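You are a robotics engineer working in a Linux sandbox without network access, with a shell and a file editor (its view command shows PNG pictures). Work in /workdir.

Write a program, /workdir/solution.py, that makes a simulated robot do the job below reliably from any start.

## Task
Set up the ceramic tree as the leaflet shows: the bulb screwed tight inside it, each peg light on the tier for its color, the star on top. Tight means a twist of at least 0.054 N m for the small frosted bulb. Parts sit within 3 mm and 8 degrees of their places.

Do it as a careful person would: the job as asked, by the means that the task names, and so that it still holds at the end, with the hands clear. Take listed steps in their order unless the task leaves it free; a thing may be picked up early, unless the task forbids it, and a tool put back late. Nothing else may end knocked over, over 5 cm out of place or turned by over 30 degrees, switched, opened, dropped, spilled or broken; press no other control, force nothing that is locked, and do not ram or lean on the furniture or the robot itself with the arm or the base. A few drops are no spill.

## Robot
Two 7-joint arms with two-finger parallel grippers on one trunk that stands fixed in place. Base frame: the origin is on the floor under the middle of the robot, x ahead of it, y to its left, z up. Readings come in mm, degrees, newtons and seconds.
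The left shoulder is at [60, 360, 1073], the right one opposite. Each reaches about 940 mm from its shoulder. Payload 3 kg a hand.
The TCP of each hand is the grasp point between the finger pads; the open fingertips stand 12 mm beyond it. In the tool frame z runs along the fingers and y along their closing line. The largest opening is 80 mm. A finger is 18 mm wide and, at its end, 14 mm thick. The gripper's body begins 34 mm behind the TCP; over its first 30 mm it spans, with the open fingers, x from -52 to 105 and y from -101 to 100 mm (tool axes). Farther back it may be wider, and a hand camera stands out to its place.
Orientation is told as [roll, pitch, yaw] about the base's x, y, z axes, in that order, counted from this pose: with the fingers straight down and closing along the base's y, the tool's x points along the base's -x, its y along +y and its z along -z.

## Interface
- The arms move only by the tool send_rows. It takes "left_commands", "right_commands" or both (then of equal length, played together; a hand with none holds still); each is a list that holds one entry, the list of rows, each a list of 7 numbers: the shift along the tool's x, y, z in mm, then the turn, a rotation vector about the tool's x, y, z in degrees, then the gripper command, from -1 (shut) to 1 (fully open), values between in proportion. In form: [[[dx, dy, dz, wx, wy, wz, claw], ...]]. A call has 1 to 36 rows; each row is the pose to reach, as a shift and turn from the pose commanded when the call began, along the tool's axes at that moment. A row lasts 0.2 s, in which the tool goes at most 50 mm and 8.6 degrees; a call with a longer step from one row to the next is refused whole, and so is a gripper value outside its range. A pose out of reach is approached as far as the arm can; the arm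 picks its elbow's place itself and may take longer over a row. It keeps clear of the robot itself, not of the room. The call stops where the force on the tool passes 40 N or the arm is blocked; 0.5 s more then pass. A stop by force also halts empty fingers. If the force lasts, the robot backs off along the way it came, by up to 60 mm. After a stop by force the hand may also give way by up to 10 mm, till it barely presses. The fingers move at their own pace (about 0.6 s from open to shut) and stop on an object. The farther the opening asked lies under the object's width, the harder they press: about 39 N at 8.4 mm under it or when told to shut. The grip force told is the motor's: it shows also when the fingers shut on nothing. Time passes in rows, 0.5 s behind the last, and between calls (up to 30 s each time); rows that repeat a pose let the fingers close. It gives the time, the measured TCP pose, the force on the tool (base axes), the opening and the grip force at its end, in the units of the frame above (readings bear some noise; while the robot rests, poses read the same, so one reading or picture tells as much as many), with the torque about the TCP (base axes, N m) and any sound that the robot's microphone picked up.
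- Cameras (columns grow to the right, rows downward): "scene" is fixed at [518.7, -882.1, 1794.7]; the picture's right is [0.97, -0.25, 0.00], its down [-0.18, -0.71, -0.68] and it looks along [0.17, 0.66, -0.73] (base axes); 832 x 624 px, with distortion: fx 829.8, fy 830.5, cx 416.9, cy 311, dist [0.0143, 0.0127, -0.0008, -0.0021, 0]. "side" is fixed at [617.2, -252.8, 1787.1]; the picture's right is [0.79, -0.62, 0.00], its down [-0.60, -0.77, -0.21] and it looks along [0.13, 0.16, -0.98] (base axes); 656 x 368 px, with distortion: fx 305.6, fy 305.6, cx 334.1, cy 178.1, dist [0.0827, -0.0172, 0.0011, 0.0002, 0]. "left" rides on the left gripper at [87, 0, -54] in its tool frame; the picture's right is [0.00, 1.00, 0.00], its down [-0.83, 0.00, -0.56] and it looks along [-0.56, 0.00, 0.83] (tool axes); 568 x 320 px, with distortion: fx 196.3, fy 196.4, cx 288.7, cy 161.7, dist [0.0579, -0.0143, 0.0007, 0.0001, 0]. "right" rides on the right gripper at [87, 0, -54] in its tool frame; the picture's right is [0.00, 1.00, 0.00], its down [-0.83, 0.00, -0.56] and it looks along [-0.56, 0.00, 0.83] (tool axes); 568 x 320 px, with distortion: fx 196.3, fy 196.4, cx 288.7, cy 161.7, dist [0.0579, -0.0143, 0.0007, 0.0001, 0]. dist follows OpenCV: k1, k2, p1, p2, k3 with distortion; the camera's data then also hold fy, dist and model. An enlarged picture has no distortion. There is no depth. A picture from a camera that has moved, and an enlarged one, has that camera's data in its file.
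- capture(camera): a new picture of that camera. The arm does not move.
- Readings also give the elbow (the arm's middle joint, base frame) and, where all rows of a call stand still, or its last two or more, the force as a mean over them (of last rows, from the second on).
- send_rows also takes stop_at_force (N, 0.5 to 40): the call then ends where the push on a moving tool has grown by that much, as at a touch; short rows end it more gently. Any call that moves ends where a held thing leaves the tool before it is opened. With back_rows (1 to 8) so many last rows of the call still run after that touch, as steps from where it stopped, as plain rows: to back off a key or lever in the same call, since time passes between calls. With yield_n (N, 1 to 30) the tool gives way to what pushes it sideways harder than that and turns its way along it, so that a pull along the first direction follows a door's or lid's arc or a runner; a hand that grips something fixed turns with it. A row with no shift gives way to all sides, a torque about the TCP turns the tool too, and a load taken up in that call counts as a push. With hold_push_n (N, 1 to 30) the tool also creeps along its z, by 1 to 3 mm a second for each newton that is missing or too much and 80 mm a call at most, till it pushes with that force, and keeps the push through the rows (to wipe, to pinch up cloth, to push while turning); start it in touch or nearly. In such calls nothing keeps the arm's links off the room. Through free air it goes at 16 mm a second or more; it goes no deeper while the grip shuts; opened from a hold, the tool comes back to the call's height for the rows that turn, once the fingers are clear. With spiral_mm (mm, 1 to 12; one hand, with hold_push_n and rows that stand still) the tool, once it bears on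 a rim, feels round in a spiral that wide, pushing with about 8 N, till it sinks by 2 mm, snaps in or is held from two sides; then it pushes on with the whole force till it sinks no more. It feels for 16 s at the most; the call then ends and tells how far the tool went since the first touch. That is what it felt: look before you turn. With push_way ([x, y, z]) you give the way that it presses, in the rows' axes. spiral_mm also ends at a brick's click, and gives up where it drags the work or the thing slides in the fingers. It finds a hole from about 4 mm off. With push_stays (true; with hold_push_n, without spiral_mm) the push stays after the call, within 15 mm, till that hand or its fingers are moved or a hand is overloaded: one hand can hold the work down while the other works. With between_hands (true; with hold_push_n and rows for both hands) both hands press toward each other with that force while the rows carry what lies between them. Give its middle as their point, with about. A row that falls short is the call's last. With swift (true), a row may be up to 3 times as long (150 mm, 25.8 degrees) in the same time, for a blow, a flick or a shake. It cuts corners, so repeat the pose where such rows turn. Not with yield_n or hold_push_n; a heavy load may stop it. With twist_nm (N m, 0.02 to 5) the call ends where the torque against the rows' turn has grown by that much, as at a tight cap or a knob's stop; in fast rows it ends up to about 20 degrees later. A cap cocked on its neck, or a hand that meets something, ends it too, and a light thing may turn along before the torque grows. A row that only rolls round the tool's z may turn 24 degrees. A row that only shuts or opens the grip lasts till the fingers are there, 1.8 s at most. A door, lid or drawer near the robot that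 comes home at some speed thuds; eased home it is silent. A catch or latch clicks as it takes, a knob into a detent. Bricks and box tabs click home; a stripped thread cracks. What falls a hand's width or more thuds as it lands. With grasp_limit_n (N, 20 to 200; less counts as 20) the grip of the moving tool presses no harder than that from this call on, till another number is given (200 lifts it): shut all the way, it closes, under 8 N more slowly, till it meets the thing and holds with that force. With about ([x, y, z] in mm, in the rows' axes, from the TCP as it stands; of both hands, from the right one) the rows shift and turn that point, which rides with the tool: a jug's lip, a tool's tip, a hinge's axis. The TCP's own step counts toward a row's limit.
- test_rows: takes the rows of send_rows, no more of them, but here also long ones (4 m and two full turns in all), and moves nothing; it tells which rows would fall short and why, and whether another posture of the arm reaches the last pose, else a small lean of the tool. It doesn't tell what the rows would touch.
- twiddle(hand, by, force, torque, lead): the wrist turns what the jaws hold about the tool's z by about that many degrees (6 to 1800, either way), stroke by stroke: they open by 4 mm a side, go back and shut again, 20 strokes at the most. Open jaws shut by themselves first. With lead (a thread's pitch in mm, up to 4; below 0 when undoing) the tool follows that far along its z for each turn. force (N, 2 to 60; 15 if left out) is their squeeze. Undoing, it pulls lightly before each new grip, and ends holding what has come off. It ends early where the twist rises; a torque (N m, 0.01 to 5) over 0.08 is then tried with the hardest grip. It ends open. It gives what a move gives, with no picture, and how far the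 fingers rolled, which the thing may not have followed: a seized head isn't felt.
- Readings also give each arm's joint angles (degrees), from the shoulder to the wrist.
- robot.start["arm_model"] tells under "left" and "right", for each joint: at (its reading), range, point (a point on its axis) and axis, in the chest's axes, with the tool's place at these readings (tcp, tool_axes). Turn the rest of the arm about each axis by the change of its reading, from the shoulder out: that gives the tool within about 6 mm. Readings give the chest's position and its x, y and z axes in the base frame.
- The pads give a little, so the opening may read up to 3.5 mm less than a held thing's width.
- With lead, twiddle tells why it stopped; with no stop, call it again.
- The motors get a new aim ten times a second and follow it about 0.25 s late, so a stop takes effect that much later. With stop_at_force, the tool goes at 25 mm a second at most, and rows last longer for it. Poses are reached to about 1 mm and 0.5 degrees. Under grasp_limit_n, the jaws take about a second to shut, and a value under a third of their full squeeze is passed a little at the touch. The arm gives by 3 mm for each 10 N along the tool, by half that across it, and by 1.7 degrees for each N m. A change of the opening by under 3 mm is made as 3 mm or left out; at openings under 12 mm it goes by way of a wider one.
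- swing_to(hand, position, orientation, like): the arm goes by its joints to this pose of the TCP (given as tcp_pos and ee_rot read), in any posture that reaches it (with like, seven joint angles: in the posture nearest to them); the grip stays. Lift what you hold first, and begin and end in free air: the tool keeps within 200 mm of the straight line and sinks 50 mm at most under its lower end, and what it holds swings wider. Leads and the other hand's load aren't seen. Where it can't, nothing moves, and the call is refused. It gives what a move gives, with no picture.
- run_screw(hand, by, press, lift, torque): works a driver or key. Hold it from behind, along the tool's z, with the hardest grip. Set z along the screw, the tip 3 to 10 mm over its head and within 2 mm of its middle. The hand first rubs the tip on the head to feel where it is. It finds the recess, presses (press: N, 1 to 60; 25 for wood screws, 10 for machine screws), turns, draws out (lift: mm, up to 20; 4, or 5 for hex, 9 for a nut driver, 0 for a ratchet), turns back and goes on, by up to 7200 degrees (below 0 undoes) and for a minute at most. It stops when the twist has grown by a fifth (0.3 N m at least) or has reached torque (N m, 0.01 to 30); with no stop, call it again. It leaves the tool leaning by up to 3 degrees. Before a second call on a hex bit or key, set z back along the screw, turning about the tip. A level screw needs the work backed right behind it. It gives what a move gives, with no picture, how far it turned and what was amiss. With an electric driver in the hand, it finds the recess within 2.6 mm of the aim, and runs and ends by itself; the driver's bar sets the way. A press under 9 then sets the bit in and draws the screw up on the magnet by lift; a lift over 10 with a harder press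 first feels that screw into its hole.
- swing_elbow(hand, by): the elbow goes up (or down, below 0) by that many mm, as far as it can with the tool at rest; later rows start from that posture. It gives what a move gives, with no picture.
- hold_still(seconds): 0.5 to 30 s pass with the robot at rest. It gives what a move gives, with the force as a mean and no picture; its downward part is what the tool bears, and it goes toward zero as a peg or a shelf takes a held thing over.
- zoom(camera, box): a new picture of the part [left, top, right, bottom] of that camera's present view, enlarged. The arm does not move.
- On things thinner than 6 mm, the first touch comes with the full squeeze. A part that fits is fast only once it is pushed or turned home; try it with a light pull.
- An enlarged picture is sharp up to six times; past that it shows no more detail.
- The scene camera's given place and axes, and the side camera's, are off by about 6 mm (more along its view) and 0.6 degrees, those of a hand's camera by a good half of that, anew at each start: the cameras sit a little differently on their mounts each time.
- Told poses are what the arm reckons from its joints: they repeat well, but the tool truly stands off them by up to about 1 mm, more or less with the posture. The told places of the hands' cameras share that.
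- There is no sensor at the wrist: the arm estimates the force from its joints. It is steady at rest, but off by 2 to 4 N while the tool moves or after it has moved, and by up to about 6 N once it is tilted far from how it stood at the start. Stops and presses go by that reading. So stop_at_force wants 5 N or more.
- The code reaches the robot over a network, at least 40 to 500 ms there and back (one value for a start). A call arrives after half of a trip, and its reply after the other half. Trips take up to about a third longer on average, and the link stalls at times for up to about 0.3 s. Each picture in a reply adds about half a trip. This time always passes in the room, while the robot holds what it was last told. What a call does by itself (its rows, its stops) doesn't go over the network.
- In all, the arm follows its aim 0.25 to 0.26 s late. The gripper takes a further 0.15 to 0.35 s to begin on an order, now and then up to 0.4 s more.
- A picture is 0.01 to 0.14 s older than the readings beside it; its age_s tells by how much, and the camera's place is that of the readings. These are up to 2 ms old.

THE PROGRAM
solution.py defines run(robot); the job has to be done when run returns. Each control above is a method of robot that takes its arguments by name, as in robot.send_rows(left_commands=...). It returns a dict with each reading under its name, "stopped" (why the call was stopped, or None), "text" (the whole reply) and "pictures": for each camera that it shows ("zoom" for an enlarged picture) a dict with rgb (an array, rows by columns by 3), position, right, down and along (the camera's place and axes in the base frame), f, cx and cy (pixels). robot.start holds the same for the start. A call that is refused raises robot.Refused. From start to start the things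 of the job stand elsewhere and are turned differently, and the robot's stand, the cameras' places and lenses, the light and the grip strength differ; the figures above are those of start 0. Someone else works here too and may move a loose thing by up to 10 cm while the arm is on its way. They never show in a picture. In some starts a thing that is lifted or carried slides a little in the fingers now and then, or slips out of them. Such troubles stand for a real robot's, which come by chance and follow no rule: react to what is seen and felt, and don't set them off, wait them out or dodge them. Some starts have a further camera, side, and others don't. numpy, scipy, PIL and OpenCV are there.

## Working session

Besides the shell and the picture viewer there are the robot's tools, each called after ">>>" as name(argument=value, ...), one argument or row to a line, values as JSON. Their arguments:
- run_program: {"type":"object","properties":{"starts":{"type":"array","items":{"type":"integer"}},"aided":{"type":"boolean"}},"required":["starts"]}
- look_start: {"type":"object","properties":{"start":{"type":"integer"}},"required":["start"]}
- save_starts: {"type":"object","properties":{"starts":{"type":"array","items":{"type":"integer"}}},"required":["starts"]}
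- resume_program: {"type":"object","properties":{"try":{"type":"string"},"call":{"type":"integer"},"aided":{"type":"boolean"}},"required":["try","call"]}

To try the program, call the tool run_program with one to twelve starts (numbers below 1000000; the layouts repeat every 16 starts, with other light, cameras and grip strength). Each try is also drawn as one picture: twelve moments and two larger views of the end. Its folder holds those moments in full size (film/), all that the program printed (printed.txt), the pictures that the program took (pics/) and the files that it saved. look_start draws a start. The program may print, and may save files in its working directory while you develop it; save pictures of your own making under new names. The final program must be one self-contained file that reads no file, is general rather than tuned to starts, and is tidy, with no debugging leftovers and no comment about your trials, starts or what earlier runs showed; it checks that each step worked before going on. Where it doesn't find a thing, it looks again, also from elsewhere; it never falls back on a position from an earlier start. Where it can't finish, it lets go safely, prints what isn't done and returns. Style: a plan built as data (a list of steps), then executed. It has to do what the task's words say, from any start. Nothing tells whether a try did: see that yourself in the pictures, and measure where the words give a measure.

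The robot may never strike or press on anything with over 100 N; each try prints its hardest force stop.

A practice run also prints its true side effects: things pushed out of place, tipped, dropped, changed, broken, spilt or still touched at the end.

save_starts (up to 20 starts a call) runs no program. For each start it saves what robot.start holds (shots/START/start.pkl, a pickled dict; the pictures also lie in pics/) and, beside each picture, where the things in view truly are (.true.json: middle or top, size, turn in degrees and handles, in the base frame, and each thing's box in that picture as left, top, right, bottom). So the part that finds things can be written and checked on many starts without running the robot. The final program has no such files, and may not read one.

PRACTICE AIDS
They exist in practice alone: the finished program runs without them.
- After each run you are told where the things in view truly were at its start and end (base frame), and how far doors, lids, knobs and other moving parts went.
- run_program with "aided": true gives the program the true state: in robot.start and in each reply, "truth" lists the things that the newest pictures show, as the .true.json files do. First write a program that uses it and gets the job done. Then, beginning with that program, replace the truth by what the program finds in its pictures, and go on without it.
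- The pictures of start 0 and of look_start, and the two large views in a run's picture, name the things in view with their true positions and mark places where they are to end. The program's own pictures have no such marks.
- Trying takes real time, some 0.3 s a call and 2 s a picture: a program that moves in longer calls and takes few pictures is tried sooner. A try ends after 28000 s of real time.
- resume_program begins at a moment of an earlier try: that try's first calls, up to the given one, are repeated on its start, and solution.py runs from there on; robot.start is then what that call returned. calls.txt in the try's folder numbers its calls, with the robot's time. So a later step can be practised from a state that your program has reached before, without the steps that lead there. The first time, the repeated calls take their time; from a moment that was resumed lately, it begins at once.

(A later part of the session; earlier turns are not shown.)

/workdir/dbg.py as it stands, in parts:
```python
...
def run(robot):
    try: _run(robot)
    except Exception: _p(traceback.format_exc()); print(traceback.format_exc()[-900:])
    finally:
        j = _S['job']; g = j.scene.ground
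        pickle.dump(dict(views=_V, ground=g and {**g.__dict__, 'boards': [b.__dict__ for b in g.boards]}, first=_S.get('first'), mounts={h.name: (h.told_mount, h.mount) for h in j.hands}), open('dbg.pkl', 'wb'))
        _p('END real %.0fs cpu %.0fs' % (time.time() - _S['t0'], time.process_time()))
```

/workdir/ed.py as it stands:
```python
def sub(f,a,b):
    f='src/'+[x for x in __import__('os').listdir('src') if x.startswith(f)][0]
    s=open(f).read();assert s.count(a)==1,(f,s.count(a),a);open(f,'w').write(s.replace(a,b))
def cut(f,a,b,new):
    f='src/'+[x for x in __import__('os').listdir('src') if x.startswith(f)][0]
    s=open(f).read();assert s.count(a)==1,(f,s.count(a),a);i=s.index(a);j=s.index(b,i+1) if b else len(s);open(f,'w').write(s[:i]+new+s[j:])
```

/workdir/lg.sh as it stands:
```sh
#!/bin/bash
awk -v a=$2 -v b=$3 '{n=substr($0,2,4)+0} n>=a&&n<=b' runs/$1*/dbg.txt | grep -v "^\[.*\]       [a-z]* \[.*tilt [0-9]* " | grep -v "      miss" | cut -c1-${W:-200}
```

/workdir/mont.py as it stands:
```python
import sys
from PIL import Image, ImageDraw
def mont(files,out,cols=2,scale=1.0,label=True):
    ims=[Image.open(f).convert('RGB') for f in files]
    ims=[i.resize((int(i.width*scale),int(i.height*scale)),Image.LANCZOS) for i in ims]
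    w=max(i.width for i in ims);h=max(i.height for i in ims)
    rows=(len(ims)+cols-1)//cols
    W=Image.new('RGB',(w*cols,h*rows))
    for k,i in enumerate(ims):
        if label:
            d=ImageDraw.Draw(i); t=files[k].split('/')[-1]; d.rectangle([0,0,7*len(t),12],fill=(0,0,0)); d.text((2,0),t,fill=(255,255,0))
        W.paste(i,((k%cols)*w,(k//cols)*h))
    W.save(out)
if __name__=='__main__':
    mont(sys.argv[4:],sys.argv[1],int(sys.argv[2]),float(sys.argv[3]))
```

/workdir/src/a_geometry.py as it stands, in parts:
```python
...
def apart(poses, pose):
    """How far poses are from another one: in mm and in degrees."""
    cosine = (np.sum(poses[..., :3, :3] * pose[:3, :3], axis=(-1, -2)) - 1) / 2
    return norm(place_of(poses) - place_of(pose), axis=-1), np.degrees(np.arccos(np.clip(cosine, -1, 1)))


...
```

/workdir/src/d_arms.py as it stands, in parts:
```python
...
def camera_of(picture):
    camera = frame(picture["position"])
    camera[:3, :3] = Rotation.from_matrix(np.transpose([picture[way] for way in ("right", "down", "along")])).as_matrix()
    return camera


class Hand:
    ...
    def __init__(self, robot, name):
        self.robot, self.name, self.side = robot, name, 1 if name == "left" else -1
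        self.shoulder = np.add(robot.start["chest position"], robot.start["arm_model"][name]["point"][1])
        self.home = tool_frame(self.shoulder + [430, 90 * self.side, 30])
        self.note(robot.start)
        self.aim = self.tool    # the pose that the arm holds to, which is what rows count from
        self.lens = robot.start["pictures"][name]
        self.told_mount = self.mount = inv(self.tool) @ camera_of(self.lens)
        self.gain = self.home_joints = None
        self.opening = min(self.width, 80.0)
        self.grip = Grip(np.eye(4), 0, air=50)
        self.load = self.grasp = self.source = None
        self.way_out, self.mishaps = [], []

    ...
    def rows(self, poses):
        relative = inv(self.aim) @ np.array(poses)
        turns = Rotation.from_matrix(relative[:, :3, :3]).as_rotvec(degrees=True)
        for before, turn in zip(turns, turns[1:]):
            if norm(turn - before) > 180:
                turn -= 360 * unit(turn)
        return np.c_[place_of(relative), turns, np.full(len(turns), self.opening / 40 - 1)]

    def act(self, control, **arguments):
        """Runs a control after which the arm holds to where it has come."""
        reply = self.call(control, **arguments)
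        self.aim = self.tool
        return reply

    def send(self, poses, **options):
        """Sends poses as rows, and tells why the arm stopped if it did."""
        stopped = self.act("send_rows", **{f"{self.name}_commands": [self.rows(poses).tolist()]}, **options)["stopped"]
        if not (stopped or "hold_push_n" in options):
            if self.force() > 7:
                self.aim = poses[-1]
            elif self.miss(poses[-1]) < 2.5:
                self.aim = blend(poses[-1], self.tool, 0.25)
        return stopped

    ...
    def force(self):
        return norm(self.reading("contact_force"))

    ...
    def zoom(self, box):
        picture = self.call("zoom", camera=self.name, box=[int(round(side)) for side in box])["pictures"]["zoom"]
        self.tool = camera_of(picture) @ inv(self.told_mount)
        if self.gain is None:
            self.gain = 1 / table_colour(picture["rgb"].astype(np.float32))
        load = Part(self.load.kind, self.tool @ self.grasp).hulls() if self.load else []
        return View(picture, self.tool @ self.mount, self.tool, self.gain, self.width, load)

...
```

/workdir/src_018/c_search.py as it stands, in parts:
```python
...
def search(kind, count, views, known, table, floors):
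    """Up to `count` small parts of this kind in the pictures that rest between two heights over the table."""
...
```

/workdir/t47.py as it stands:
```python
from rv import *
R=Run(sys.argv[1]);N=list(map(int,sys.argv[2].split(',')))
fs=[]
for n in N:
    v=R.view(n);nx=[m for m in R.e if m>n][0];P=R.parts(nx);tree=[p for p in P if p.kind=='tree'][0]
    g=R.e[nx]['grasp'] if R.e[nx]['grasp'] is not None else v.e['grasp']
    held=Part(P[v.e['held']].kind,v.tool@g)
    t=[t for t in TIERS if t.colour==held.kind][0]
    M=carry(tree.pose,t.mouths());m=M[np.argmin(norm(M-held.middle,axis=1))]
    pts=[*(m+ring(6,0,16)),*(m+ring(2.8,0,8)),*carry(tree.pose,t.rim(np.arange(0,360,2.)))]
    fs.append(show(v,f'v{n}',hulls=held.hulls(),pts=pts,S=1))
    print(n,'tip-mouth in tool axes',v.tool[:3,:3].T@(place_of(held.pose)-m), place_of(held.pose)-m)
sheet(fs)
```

```bash
cd /workdir && cat > t50.py <<'EOF'
import re,glob,sys,numpy as np
np.set_printoptions(precision=1,suppress=True,linewidth=190)
out=[]
for r in sorted(sum((glob.glob(f'runs/{a}*') for a in sys.argv[1:]),[])):
    S=[]
    for l in open(r+'/dbg.txt'):
        m=re.match(r'\[\s*(\d+)\s+[\d.]+\]\s+(send_rows|swing_to|twiddle) (.) \[([^\]]*)\] \[([^\]]*)\] w ([\d.]+) F \[([^\]]*)\](.*)',l)
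        if m: S.append(dict(n=int(m[1]),c=m[2],h=m[3],F=np.array(m[7].split(),float),miss=np.zeros(3),rest=m[8]))
        elif '  miss [' in l: S[-1]['miss']=np.array(re.search(r'miss \[([^\]]*)',l)[1].split(),float)
    for a,b in zip(S,S[1:]):
        if a['h']==b['h'] and np.linalg.norm(a['miss'])>2.2 and np.linalg.norm(b['F'])<3.5: out.append((np.linalg.norm(a['F']),np.linalg.norm(a['miss']),-b['miss']@a['miss']/(a['miss']@a['miss']),r[5:],a['n']))
o=np.array([x[:3] for x in out])
for lo,hi in ((0,2),(2,3),(3,4),(4,5),(5,6),(6,7),(7,30)):
  for a,b in ((2.2,2.5),(2.5,4),(4,20)):
    k=(o[:,0]>=lo)&(o[:,0]<hi)&(o[:,1]>=a)&(o[:,1]<b)
    if k.any(): print('F',lo,hi,'miss',a,b,k.sum(),np.sort(o[k,2])[::max(1,k.sum()//12)])
EOF
python3 t50.py 020; grep -n "def true_mount" -A32 src/b_vision.py src/c_search.py | cut -c1-160
```

```text
F 0 2 miss 2.2 2.5 10 [-1.1 -0.9 -0.6 -0.5  0.   0.   0.   0.   0.   0. ]
F 0 2 miss 2.5 4 28 [0.  0.  0.  0.  0.  0.  0.  0.  0.  0.  0.  0.  0.1 0.2]
F 0 2 miss 4 20 11 [-1.1 -0.1  0.   0.   0.   0.   0.   0.   0.   0.   0.2]
F 2 3 miss 2.2 2.5 3 [-0.6  0.   0. ]
F 2 3 miss 2.5 4 22 [-0.2 -0.1  0.   0.   0.   0.   0.   0.   0.   0.   0.   0.   0.   0.   0.   0.   0.   0.   0.   0.2  0.3  0.6]
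F 2 3 miss 4 20 2 [-0.3  0. ]
F 3 4 miss 2.2 2.5 5 [-1.1 -1.  -0.7 -0.5  0. ]
F 3 4 miss 2.5 4 12 [-0.6 -0.3 -0.2  0.   0.   0.   0.   0.   0.   0.4  0.9  1. ]
F 3 4 miss 4 20 1 [0.]
F 4 5 miss 2.2 2.5 2 [0. 0.]
F 4 5 miss 2.5 4 12 [-0.4 -0.4  0.   0.   0.   0.8  0.9  0.9  1.   1.   1.1  1.5]
F 4 5 miss 4 20 1 [0.9]
F 5 6 miss 2.2 2.5 1 [0.]
F 5 6 miss 2.5 4 6 [0.  0.9 1.1 1.1 1.2 1.2]
F 5 6 miss 4 20 2 [0.7 1. ]
F 6 7 miss 2.2 2.5 3 [0. 0. 0.]
F 6 7 miss 2.5 4 5 [0.9 1.  1.  1.1 1.2]
F 6 7 miss 4 20 2 [0.9 0.9]
F 7 30 miss 2.2 2.5 1 [0.]
F 7 30 miss 2.5 4 18 [-0.8 -0.6  0.   0.   0.   0.   0.   0.   0.   0.   0.   0.   0.   0.   0.   0.   0.2  1.1]
F 7 30 miss 4 20 22 [0.  0.  0.  0.  0.  0.  0.  0.  0.  0.  0.  0.  0.  0.  0.  0.  0.  0.  0.  0.  0.3 0.4]
src/b_vision.py:296:def true_mount(view):
src/b_vision.py-297-    """The camera's pose on the tool, from where the picture shows the finger pads, and how well they agree."""
src/b_vision.py-298-    sight = unit(place_of(view.tool) - view.eye)
src/b_vision.py-299-    axes = np.array([view.tool[:3, 1], np.cross(sight, view.tool[:3, 1]), sight])
src/b_vision.py-300-    _, tool = best_shift([view], pad_edges, view.tool, lattice((9, 0.6), (9, 0.6), (12, 2)) @ axes, 0.6)
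src/b_vision.py-301-    tool, agreed = fit_edges([view], pad_edges, tool, view.eye, np.array([3, 3, 3, 0.22, 0.22, 0.22]), 1.5, axes.T)
src/b_vision.py-302-    return inv(tool) @ view.camera, agreed
```

```bash
cd /workdir && cat > /tmp/e1.py <<'EOF'
from ed import *
sub('d','''        self.told_mount = self.mount = inv(self.tool) @ camera_of(self.lens)
''','''        self.mount = inv(self.tool) @ camera_of(self.lens)
''')
sub('d','''        self.tool = camera_of(picture) @ inv(self.told_mount)
''','')
sub('d','''        stopped = self.act("send_rows", **{f"{self.name}_commands": [self.rows(poses).tolist()]}, **options)["stopped"]
        if not (stopped or "hold_push_n" in options):
            if self.force() > 7:
''','''        short = max(apart(self.tool, poses[-1])) < 25
        stopped = self.act("send_rows", **{f"{self.name}_commands": [self.rows(poses).tolist()]}, **options)["stopped"]
        if not (stopped or "hold_push_n" in options):
            if short or self.force() > 7:
''')
EOF
PYTHONPATH=. python3 /tmp/e1.py; sed -i 's/(h.told_mount, h.mount)/(h.mount, h.mount)/' dbg.py; grep -n told_mount *.py src/*.py | grep -v "^solution" | head
for x in "1696 138 147" "1696 444 452" "1697 32 41" "1705 228 236" "1705 470 479" "1711 180 188" "1711 444 452"; do set -- $x; echo "== $x"; W=190 ./lg.sh 020_start$1 $2 $3 | grep -v "fit " ; done
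```

```text
== 1696 138 147
[ 139  391.9]      send_rows r [850.4 -75.3 765.7] [  -0.6   35.1 -172.2] w 51.3 F [-1.6 -2.4  1.1] Tz 0.32   
[ 140  393.0]      send_rows r [850.3 -75.4 765.7] [  -0.5   35.2 -172.1] w 51.3 F [-1.6 -1.5  3.5] Tz 0.3   
[ 141  395.3]      send_rows r [850.9 -76.4 765.7] [  -0.5   35.2 -172.2] w 38.0 F [-0.4 -2.7  4.3] Tz 0.25 {'grasp_limit_n': 20}  
[ 142  397.9]      send_rows r [850.6 -77.1 808.8] [  -0.7   35.  -172.3] w 38.0 F [ 0.1 -1.6 -2.4] Tz 0.28   
[ 143  404.4]      send_rows r [ 782.6 -386.6  834.3] [ 0.  21.6 18.5] w 37.6 F [-2.   0.4 -2.3] Tz -0.07   
[ 144  406.0]      send_rows r [ 782.1 -388.4  835. ] [ 0.3 21.2 17.7] w 0.0 F [-1.2 -0.1 -1. ] Tz -0.13  stopped in row 1 (right hand): the held thing left the tool; the commanded pose is n
[ 144  406.0] TROUBLE run:2126 | mount_tree:2010 | <genexpr>:2010 | park:1908 | transfer:1888 | place:1898 | set_down:1801 | bring_over:1787 | travel:1608 | move:2216 | move:1010 the red par
[ 145  407.9]      send_rows r [ 782.  -388.5  835. ] [ 0.3 21.3 17.6] w 51.3 F [-1.5 -0.2 -0.9] Tz -0.08   
[ 146  409.6]      send_rows r [ 790.  -385.2  862.3] [ 0.3 21.2 17.7] w 51.3 F [-1.4 -0.6 -1.8] Tz -0.02   
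[ 147  413.4]      send_rows r [ 490.1 -449.9 1102.9] [-0.2  0.   0. ] w 51.3 F [-0.6 -0.7 -0.8] Tz 0.05   
== 1696 444 452
[ 445  998.7]      send_rows r [ 720.8 -268.4  810.7] [ -0.3 -26.  104.9] w 23.6 F [-1.9 -1.9 -0.3] Tz -0.04   
[ 447 1001.1]      send_rows r [ 717.5 -257.1  787.3] [ -0.  -25.8 105.1] w 23.6 F [-1.2 -1.  -0.2] Tz 0.04   
[ 448 1003.5]      send_rows r [ 717.5 -257.1  787.3] [ -0.  -25.8 105.1] w 11.0 F [-1.2 -1.  -0.2] Tz 0.03 {'grasp_limit_n': 20}  
[ 449 1006.0]      send_rows r [ 717.5 -256.8  833.2] [ -0.  -25.8 105.1] w 11.0 F [-1.1 -1.4 -1.4] Tz -0.03   
[ 450 1008.3]      send_rows r [ 708.  -138.1  897.5] [  0.  -25.8 113.2] w 0.0 F [-1.1 -1.3  0. ] Tz -0.09  stopped in row 8 (right hand): the held thing left the tool; the commanded pose i
[ 450 1008.3] TROUBLE run:2126 | <lambda>:2101 | mount:2001 | <genexpr>:2001 | transfer:1888 | place:1896 | insert:1813 | bring_over:1787 | travel:1608 | move:2216 | move:1010 the yellow par
[ 451 1010.3]      send_rows r [ 707.8 -137.9  897.5] [  0.  -25.8 113.2] w 23.9 F [-1.1 -1.2  0.2] Tz -0.1   
[ 452 1012.3]      send_rows r [ 714.  -152.1  929. ] [  0.  -25.8 113.2] w 23.9 F [-2.3 -1.4 -1.1] Tz -0.1   
== 1697 32 41
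[  32   64.3]      send_rows r [638.9 -77.  848.4] [  0.2 -26.   74.6] w 24.0 F [-1.6 -1.3 -0.1] Tz -0.01   
[  34   66.3]      send_rows r [644.6 -51.9 800.6] [  0.2 -26.   75.1] w 24.0 F [-0.5 -3.5  1.2] Tz -0.08   
[  36   68.2]      send_rows r [647.8 -40.9 777.2] [  0.2 -26.   75.1] w 24.0 F [-0.1 -2.5  0.4] Tz 0.02   
[  37   70.4]      send_rows r [647.8 -40.8 777.3] [  0.2 -26.   75.1] w 11.3 F [-0.1 -2.6  0.3] Tz 0.02 {'grasp_limit_n': 20}  
[  38   72.6]      send_rows r [647.7 -41.3 823. ] [  0.2 -25.9  75.1] w 3.3 F [ 0.1 -0.4 -0.1] Tz -0.1  stopped in row 9 (right hand): the held thing left the tool; the commanded pose is no
[  38   72.6] TROUBLE run:2126 | bring_stand:1970 | clear:1989 | <genexpr>:1989 | park:1908 | transfer:1886 | pick:1783 | move:2216 | move:1010 the red part slipped out of the fingers
[  39   74.4]   WORLD red peg light [630. -29. 757.] -> [624. -17. 756.] tcp dist 75
[  39   74.4]      send_rows r [647.7 -41.3 822.9] [  0.2 -25.9  75.1] w 23.3 F [ 0.1 -0.4  0. ] Tz -0.1   
[  40   76.2]      send_rows r [644.2 -56.  854.3] [  0.2 -25.9  75.1] w 23.3 F [ 1.  -2.6 -0.5] Tz -0.01   
[  41   80.6]      send_rows r [ 490.  -449.9 1102.7] [0.  0.2 0.1] w 23.3 F [ 2.8  0.1 -2.3] Tz 0.03   
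== 1705 228 236
[ 228  540.9]      send_rows r [ 727.9 -334.8  811. ] [ -0.2 -26.  105. ] w 23.4 F [ 0.4 -0.9 -0.5] Tz 0.05   
[ 230  543.5]      send_rows r [ 725.1 -323.3  787.5] [ -0.2 -26.  105. ] w 23.4 F [ 0.6 -0.5 -0.9] Tz -0.05   
[ 231  545.7]      send_rows r [ 725.3 -323.6  787.5] [  0.1 -25.8 104.9] w 11.3 F [ 0.3 -0.4 -1.5] Tz -0.17 {'grasp_limit_n': 20}  
[ 232  548.2]      send_rows r [ 724.8 -323.7  833.9] [  0.1 -25.8 104.9] w 11.7 F [ 0.3 -0.5 -2.8] Tz -0.26   
[ 233  550.2]      send_rows r [ 724.5 -231.3  861.9] [  0.2 -25.7 112.5] w 0.0 F [-0.8  0.  -2.5] Tz -0.17  stopped in row 6 (right hand): the held thing left the tool; the commanded pose i
[ 233  550.2] TROUBLE run:2126 | <lambda>:2101 | mount:2001 | <genexpr>:2001 | transfer:1888 | place:1896 | insert:1813 | bring_over:1787 | travel:1608 | move:2216 | move:1010 the red part s
[ 234  552.3]      send_rows r [ 724.4 -231.1  861.9] [  0.1 -25.8 112.5] w 24.2 F [-1.  -0.1 -2.1] Tz -0.27   
[ 235  554.3]      send_rows r [ 730.4 -244.9  893.4] [  0.2 -25.8 112.5] w 24.2 F [-0.6 -0.5 -1.3] Tz -0.11   
[ 236  559.9]      send_rows r [ 490.1 -449.2 1102.7] [0.1 0.1 0.1] w 24.2 F [ 0.8 -0.6 -0.9] Tz 0.07   
== 1705 470 479
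[ 470 1009.1]      send_rows r [ 725.5 -409.3  860.5] [ -0.1 -26.   90.1] w 23.4 F [-0.2 -0.2 -0.8] Tz 0.07   
[ 472 1011.6]      send_rows r [ 724.8 -384.3  810.5] [ -0.1 -26.   90.1] w 23.4 F [-0.5 -0.4 -0.3] Tz -0.05   
[ 474 1014.0]      send_rows r [ 724.7 -374.7  788.5] [ -0.1 -25.9  90.1] w 23.4 F [ 0.5 -0.4 -0.7] Tz 0.0   
[ 475 1016.2]      send_rows r [ 724.7 -374.7  788.4] [ -0.1 -25.9  90.1] w 10.9 F [ 0.6 -0.4 -0.8] Tz 0.01 {'grasp_limit_n': 20}  
[ 476 1018.8]      send_rows r [ 724.5 -374.6  834.2] [ -0.1 -25.9  90.1] w 10.9 F [-1.3 -0.3 -1.7] Tz -0.37   
[ 477 1021.4]      send_rows r [ 701.9 -250.9  887.2] [  0.  -25.6 105.4] w 0.0 F [ 0.   0.1 -2.2] Tz -0.08  stopped in row 8 (right hand): the held thing left the tool; the commanded pose i
[ 477 1021.4] TROUBLE run:2126 | <lambda>:2101 | mount:2001 | <genexpr>:2001 | transfer:1888 | place:1896 | insert:1813 | bring_over:1787 | travel:1608 | move:2216 | move:1010 the yellow par
[ 478 1023.3]      send_rows r [ 701.9 -251.2  887. ] [  0.  -25.6 105.3] w 24.2 F [ 0.2  0.2 -2.7] Tz -0.02   
[ 479 1025.3]      send_rows r [ 705.5 -265.9  918.1] [  0.  -25.6 105.3] w 24.2 F [ 0.   0.5 -2.2] Tz -0.26   
== 1711 180 188
[ 181  380.6]      send_rows r [681.3 -56.  791.9] [ -4.7  -5.6 -79.6] w 51.5 F [0.5 1.5 0.7] Tz 0.11   
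[ 183  383.1]      send_rows r [679.  -60.6 763.8] [  0.7  -5.1 -75.9] w 51.5 F [0.7 1.9 0.5] Tz 0.0   
[ 184  385.6]      send_rows r [678.9 -60.6 763.8] [  0.6  -5.1 -75.9] w 38.0 F [0.9 1.7 0.5] Tz 0.03 {'grasp_limit_n': 20}  
[ 185  388.1]      send_rows r [678.8 -61.  809.7] [  0.6  -5.1 -75.9] w 38.0 F [ 0.8  3.1 -0.6] Tz -0.12   
[ 186  390.3]      send_rows r [ 704.2 -149.9  818.7] [  0.5  -9.2 -45.1] w 28.0 F [-0.4  2.2  0. ] Tz -0.04  stopped in row 8 (right hand): the held thing left the tool; the commanded pose 
[ 186  390.3] TROUBLE run:2126 | bring_stand:1971 | <genexpr>:1971 | park:1908 | transfer:1888 | place:1898 | set_down:1801 | bring_over:1787 | travel:1608 | move:2216 | move:1010 the blue p
[ 187  392.2]      send_rows r [ 704.4 -149.9  818.8] [  0.5  -9.2 -45.1] w 51.0 F [ 0.4  1.9 -0.4] Tz -0.04   
[ 188  394.1]      send_rows r [ 699.8 -146.6  853.1] [  0.5  -9.2 -45.1] w 51.0 F [ 0.2  1.4 -1.4] Tz -0.15   
== 1711 444 452
[ 444  967.8]      send_rows r [ 725.7 -259.   860.4] [ -0.1 -26.   90.2] w 23.5 F [0.  0.2 0.1] Tz -0.14   
[ 446  970.1]      send_rows r [ 724.1 -234.9  809.8] [ -0.1 -26.   90.2] w 23.5 F [-0.9  1.3  0.9] Tz -0.08   
[ 448  972.3]      send_rows r [ 724.4 -223.4  786.9] [ -0.1 -26.   90.2] w 23.5 F [-0.6  1.  -0.1] Tz -0.1   
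[ 449  974.8]      send_rows r [ 724.4 -223.4  787. ] [ -0.1 -26.   90.2] w 11.2 F [-0.8  0.9 -0.3] Tz -0.11 {'grasp_limit_n': 20}  
[ 450  976.6]      send_rows r [ 723.9 -223.4  831.3] [ -0.  -26.   90.1] w 0.0 F [ 0.5  0.5 -3.1] Tz -0.28  stopped in row 7 (right hand): the held thing left the tool; the commanded pose i
[ 450  976.6] TROUBLE run:2126 | <lambda>:2101 | mount:2001 | <genexpr>:2001 | transfer:1886 | pick:1783 | move:2216 | move:1010 the red part slipped out of the fingers
[ 451  978.6]      send_rows r [ 724.1 -223.4  831.5] [ -0.1 -26.   90.1] w 24.0 F [ 0.5  0.5 -3.2] Tz -0.28   
[ 452  980.5]      send_rows r [ 724.1 -238.4  862.8] [ -0.  -26.   90.1] w 24.0 F [ 0.2  0.7 -1.2] Tz -0.32   
```

```bash
cd /workdir && W=200 ./lg.sh 020_start1709 434 459; python3 rv.py 020_start1709 445,446,448,451,455,457 0.8
```

```text
[ 434  828.5]   fit sits_well blue [434] q 0.85 moved [-0.6 -1.6  0.7] turn [-3.1  0.1  0.9] ERR [ 0.3 -0.5  1.7] tilt 3.2/0
[ 435  833.8]      send_rows r [ 488.6 -449.5 1103. ] [0.2 0.  0.2] w 23.5 F [-0.5  0.7  0.2] Tz -0.08   
[ 436  833.8] MOVE left star seat up [608.9 276.3 801.2] [  0.   15.  -93.5] -> [ 772.5   83.  1009.2] [   0.1   15.  -143.6] cost 0.54 skew 0.0 w 8
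[ 437  838.6]      send_rows l [607.9 256.1 878.4] [  0.2  15.2 -93.7] w 23.6 F [-2.1 -1.   1.3] Tz -0.07   
[ 438  838.6]   fit locate star [438] q 0.95 moved [0.1 1.8 1. ] turn [0.  0.  0.5] ERR [1.  0.1 1.8] tilt 0.0/0 yaw 87.1/-93.0
[ 439  840.8]      send_rows l [608.6 272.  826.2] [  0.2  15.2 -93.2] w 23.6 F [-3.3  0.5  0.4] Tz 0.0   
[ 440  840.8]   fit locate star [438, 440] q 0.90 moved [ 0.1 -0.4 -1.8] turn [ 0.  0. -0.] ERR [ 1.1 -0.3  0. ] tilt 0.0/0 yaw 87.0/-93.0
[ 441  843.0]      send_rows l [609.6 278.1 800.3] [  0.1  15.2 -93.2] w 23.6 F [-2.8 -1.1  1.8] Tz -0.06   
[ 442  845.3]      send_rows l [609.4 278.1 800.2] [  0.1  15.2 -92.7] w 7.8 F [-1.9 -1.4  1.3] Tz 0.04 {'grasp_limit_n': 20}  
[ 443  847.8]      send_rows l [609.5 278.2 839.9] [  0.1  15.2 -92.7] w 7.8 F [-2.4 -0.2 -0.4] Tz -0.27   
[ 444  853.3]      send_rows l [ 764.1   76.8 1085.9] [   0.1   15.5 -143.5] w 7.8 F [-0.7  0.1  0.8] Tz -0.04   
[ 445  853.3]   fit check_load star [445] q 0.84 moved [-1.4 -1.3 -2. ] turn [ 0.1 -0.  -0.4] ERR [ 0.8 -0.7 -1.7] tilt 0.3/0 yaw 35.8/-143.0
[ 446  853.3]   SLIDE star tool axes [-2.6 -0.9 -0.1] base [-2.6 -0.8 -0.6] tilt 0
[ 446  853.3]   fit locate tree [446] q 0.97 moved [ 0.2 -1.3 -0.3] turn [ 0.   0.3 -0.1] ERR [ 1.8 -1.4  0.7] tilt 0.2/0 yaw -143.8/-144.0
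[ 447  856.1]   SLIDE star tool axes [ 2.6  1.2 -0.1] base [2.7 0.6 0.8] tilt 0
[ 447  856.1]      send_rows l [ 775.    83.1 1025.7] [   0.1   15.  -143.1] w 7.8 F [-1.2 -0.2  0.6] Tz 0.03   
[ 448  856.1]   fit check_load star [448] q 0.88 moved [-1.2 -0.9 -1.7] turn [ 0.9 -0.8 -0.1] ERR [-0.4 -1.3 -3.9] tilt 1.0/0 yaw 36.2/-143.0
[ 448  856.1]   fit locate tree [446, 448] q 0.94 moved [-0.1 -0.  -0.3] turn [-0.   0.1  0. ] ERR [ 1.8 -1.4  0.4] tilt 0.3/0 yaw -143.8/-144.0
[ 449  857.8]      send_rows l [ 776.7   84.4 1027.4] [   0.2   13.6 -143.1] w 7.8 F [-1.8 -1.1  1.4] Tz 0.06   
[ 450  859.9]      send_rows l [ 776.7   84.1 1019.4] [   0.2   13.6 -143.1] w 7.8 F [-1.4  0.   2. ] Tz 0.16   
[ 451  859.9]   fit height_over star [451] q 0.90 moved [-0.5 -0.3 -0.5] turn [ 0.7 -0.6 -0.1] ERR [-0.5 -1.7 -4.7] tilt 0.6/1 yaw 36.1/-143.0
[ 451  859.9]   fit height_over tree [451] q 0.95 moved [0.3 0.1 0.5] turn [0.  0.1 0.1] ERR [ 2.1 -1.3  0.9] tilt 0.4/0 yaw -143.7/-144.0
[ 451  859.9]    HEIGHT_OVER 6.652
[ 452  862.0]      send_rows l [ 778.1   84.2 1019.1] [   0.4   13.9 -143. ] w 7.8 F [-0.3  2.   9.6] Tz 0.04   
[ 453  864.3]   WORLD gold tree star [ 776.   84. 1011.] -> [ 202. -208.  151.] tcp dist 1023
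[ 453  864.3]      send_rows l [ 778.    84.2 1019.2] [   0.4   14.  -143. ] w 23.8 F [-1.5  0.2  0.6] Tz 0.06   ['heard: thud']
[ 454  866.4]   WORLD gold tree star [ 202. -208.  151.] -> [  46. -302.   24.] tcp dist 1176
[ 454  866.4]      send_rows l [ 766.    76.7 1066.5] [   0.4   14.  -143. ] w 23.8 F [-0.2 -0.2 -0.1] Tz -0.08   ['heard: thud, thud']
[ 455  866.4]   fit sits_well star [455] q 0.09 moved [ 1.7 -0.9 -0.7] turn [4.4 8.8 1.7] ERR [728.  383.3 974.5] tilt 10.1/144 yaw 38.3/27.0
[ 456  871.2]      send_rows l [ 760.4  104.8 1081.7] [ -0.3 -19.9 -60. ] w 23.8 F [0.7 0.2 0.6] Tz 0.02   
[ 458  875.9]      send_rows l [ 750.    68.2 1082.5] [  0.2 -19.6  30.2] w 23.8 F [-2.2  1.   1.3] Tz 0.02   
[ 459  875.9]   fit sits_well star [457, 459] q 0.03 moved [ 0.3  0.  -1.3] turn [ 2.9 -1.2  0.8] ERR [727.9 384.1 973.8] tilt 3.0/144 yaw 37.0/27.0
[ 459  875.9] TROUBLE run:2126 | <lambda>:2101 | mount:2001 | <genexpr>:2001 | transfer:1888 | place:1903 | confirm:1863 the star part is not in its seat
```

View /workdir/tmp/m.png

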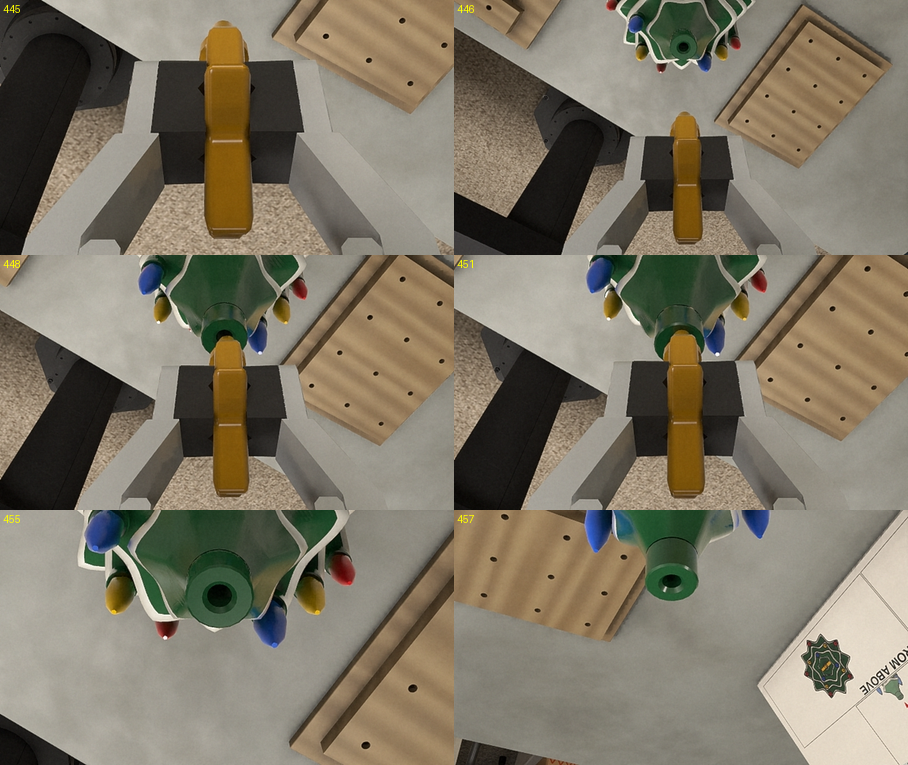

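```bash
cd /workdir && W=180 ./lg.sh 020_start1700 341 362 | grep -v WORLD; python3 t47.py 020_start1700 350,352,355,357
```

```text
[ 341  686.2] MOVE right yellow seat up [ 783.8 -370.5  776.9] [  0. -26.  90.] -> [713.3 -26.5 882.2] [  0.2 -26.1 115.3] cost 0.39 skew 0.0 w 11.6
[ 342  690.9]      send_rows r [ 782.7 -404.5  847.6] [  0.2 -26.   90.1] w 23.5 F [1.2 0.8 0.3] Tz 0.03   
[ 343  690.9]   fit locate yellow [343] q 0.88 moved [-0.9  0.   1.1] turn [0. 0. 0.] ERR [-0.1 -0.5  1.8] tilt 0.0/0
[ 344  692.9]      send_rows r [ 781.5 -381.   799.6] [  0.1 -26.   90.1] w 23.5 F [ 0.4 -0.1  1.7] Tz 0.1   
[ 345  692.9]   fit locate yellow [343, 345] q 0.86 moved [-0.2  2.4 -1.6] turn [0. 0. 0.] ERR [-0.3  1.9  0.2] tilt 0.0/0
[ 346  694.8]      send_rows r [ 782.1 -367.7  776. ] [  0.1 -26.   90.2] w 23.5 F [ 1.6 -0.5  1.1] Tz 0.02   
[ 347  696.8]      send_rows r [ 782.1 -367.7  776.1] [  0.1 -26.   90.1] w 11.5 F [ 1.7 -0.6  0.9] Tz 0.02 {'grasp_limit_n': 20}  
[ 348  699.2]      send_rows r [ 781.5 -367.2  821.1] [  0.1 -26.   90.1] w 11.5 F [ 2.6 -0.8  1.5] Tz -0.03   
[ 349  703.8]      send_rows r [719.4 -42.6 956. ] [  0.2 -26.2 115.4] w 11.5 F [ 1.8 -0.8 -0.2] Tz -0.03   
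[ 350  703.8]   fit check_load yellow [350] q 0.82 moved [ 0.6 -2.8  0.4] turn [ 1.  -0.4 -0. ] ERR [ 0.1 -0.7 -0.1] tilt 1.2/1
[ 351  703.8]   fit locate tree [351] q 0.96 moved [ 0.2 -0.1  1.1] turn [ 0.  -0.2 -0. ] ERR [-0.4  2.   0. ] tilt 0.0/0 yaw -4.6/-5.0
[ 352  706.5]      send_rows r [711.5 -23.7 896.1] [  1.  -25.4 115.1] w 11.5 F [ 1.8 -3.3  1.1] Tz -0.1   
[ 353  706.5]   fit check_load yellow [353] q 0.89 moved [ 0.1 -0.2  0. ] turn [0.2 0.1 0. ] ERR [ 0.3 -0.9 -0. ] tilt 0.5/1
[ 353  706.5]   fit locate tree [351, 353] q 0.59 moved [-0.3  1.2  1.8] turn [-0.3 -0.1  0. ] ERR [0.2 1.2 0.9] tilt 0.3/1 yaw -4.6/-5.0
[ 353  706.5]   fit locate tree [351, 353] q 0.57 moved [-0.4  1.4  1.8] turn [-0.3 -0.1 -0. ] ERR [0.1 1.4 0.8] tilt 0.3/1 yaw -4.6/-5.0
[ 354  708.1]      send_rows r [710.6 -22.1 898. ] [  1.2 -24.5 115.1] w 11.5 F [ 1.7 -0.6 -2.6] Tz 0.01   
[ 355  709.1]      send_rows r [711.9 -22.7 899. ] [  1.2 -24.5 115.1] w 11.5 F [ 1.1 -0.9 -1.3] Tz 0.05   
[ 356  711.1]      send_rows r [712.7 -23.3 891.9] [  1.1 -24.4 115.1] w 11.5 F [ 3.5 -2.7  3.2] Tz 0.12   
[ 357  711.1]   fit height_over yellow [357] q 0.79 moved [-0.3  0.3 -0.1] turn [-0.1  0.3  0.1] ERR [ 0.2 -0.4 -0.3] tilt 0.8/2
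[ 357  711.1]   fit height_over tree [357] q 0.86 moved [ 0.4 -0.8 -1.8] turn [0.2 0.  0.1] ERR [-0.4  2.3 -0.9] tilt 0.1/0 yaw -4.5/-4.0
[ 357  711.1]    HEIGHT_OVER 9.414
[ 358  712.9]      send_rows r [711.3 -21.  898.6] [  1.2 -24.5 115.1] w 11.5 F [ 0.7  0.6 -2.4] Tz -0.08   
[ 359  712.9]   fit check_load yellow [359] q 0.91 moved [-0. -0. -0.] turn [ 0.1  0.2 -0. ] ERR [ 0.2 -1.   0.2] tilt 0.5/2
[ 359  712.9]   fit locate tree [359] q 0.82 moved [-0.8  1.2  0.6] turn [-0.7 -0.5 -0.3] ERR [0.3 0.6 0.5] tilt 1.1/2 yaw -4.8/-4.0
[ 360  714.3]      send_rows r [711.8 -22.6 900.6] [  0.9 -23.7 115.2] w 11.5 F [ 2.8 -2.8  0.4] Tz 0.1   
[ 361  716.3]      send_rows r [711.8 -22.8 892.4] [  1.  -23.7 114.8] w 11.5 F [ 2. -3.  2.] Tz 0.19   
[ 362  716.3]   fit height_over yellow [362] q 0.82 moved [-0.4  0.6 -0.2] turn [-0.1  0.4  0. ] ERR [-0.6  0.1 -0.2] tilt 1.2/3
[ 362  716.3]   fit height_over tree [362] q 0.86 moved [ 1.  -1.4 -2.4] turn [0.6 0.4 0.3] ERR [-0.6  2.  -0.9] tilt 0.4/0 yaw -4.6/-5.0
[ 362  716.3]    HEIGHT_OVER 9.167
350 tip-mouth in tool axes [-10.7   1.6 -66. ] [  7.2 -18.3  64. ]Traceback (most recent call last):
  File "/workdir/t47.py", line 5, in <module>
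    v=R.view(n);nx=[m for m in R.e if m>n][0];P=R.parts(nx);tree=[p for p in P if p.kind=='tree'][0]
  File "/workdir/rv.py", line 15, in view
    e=s.e[n];f=s.files[n];j=json.load(open(f[:-3]+'json'));rgb=np.array(Image.open(f).convert('RGB'))
      ~~~^^^
KeyError: 352
```

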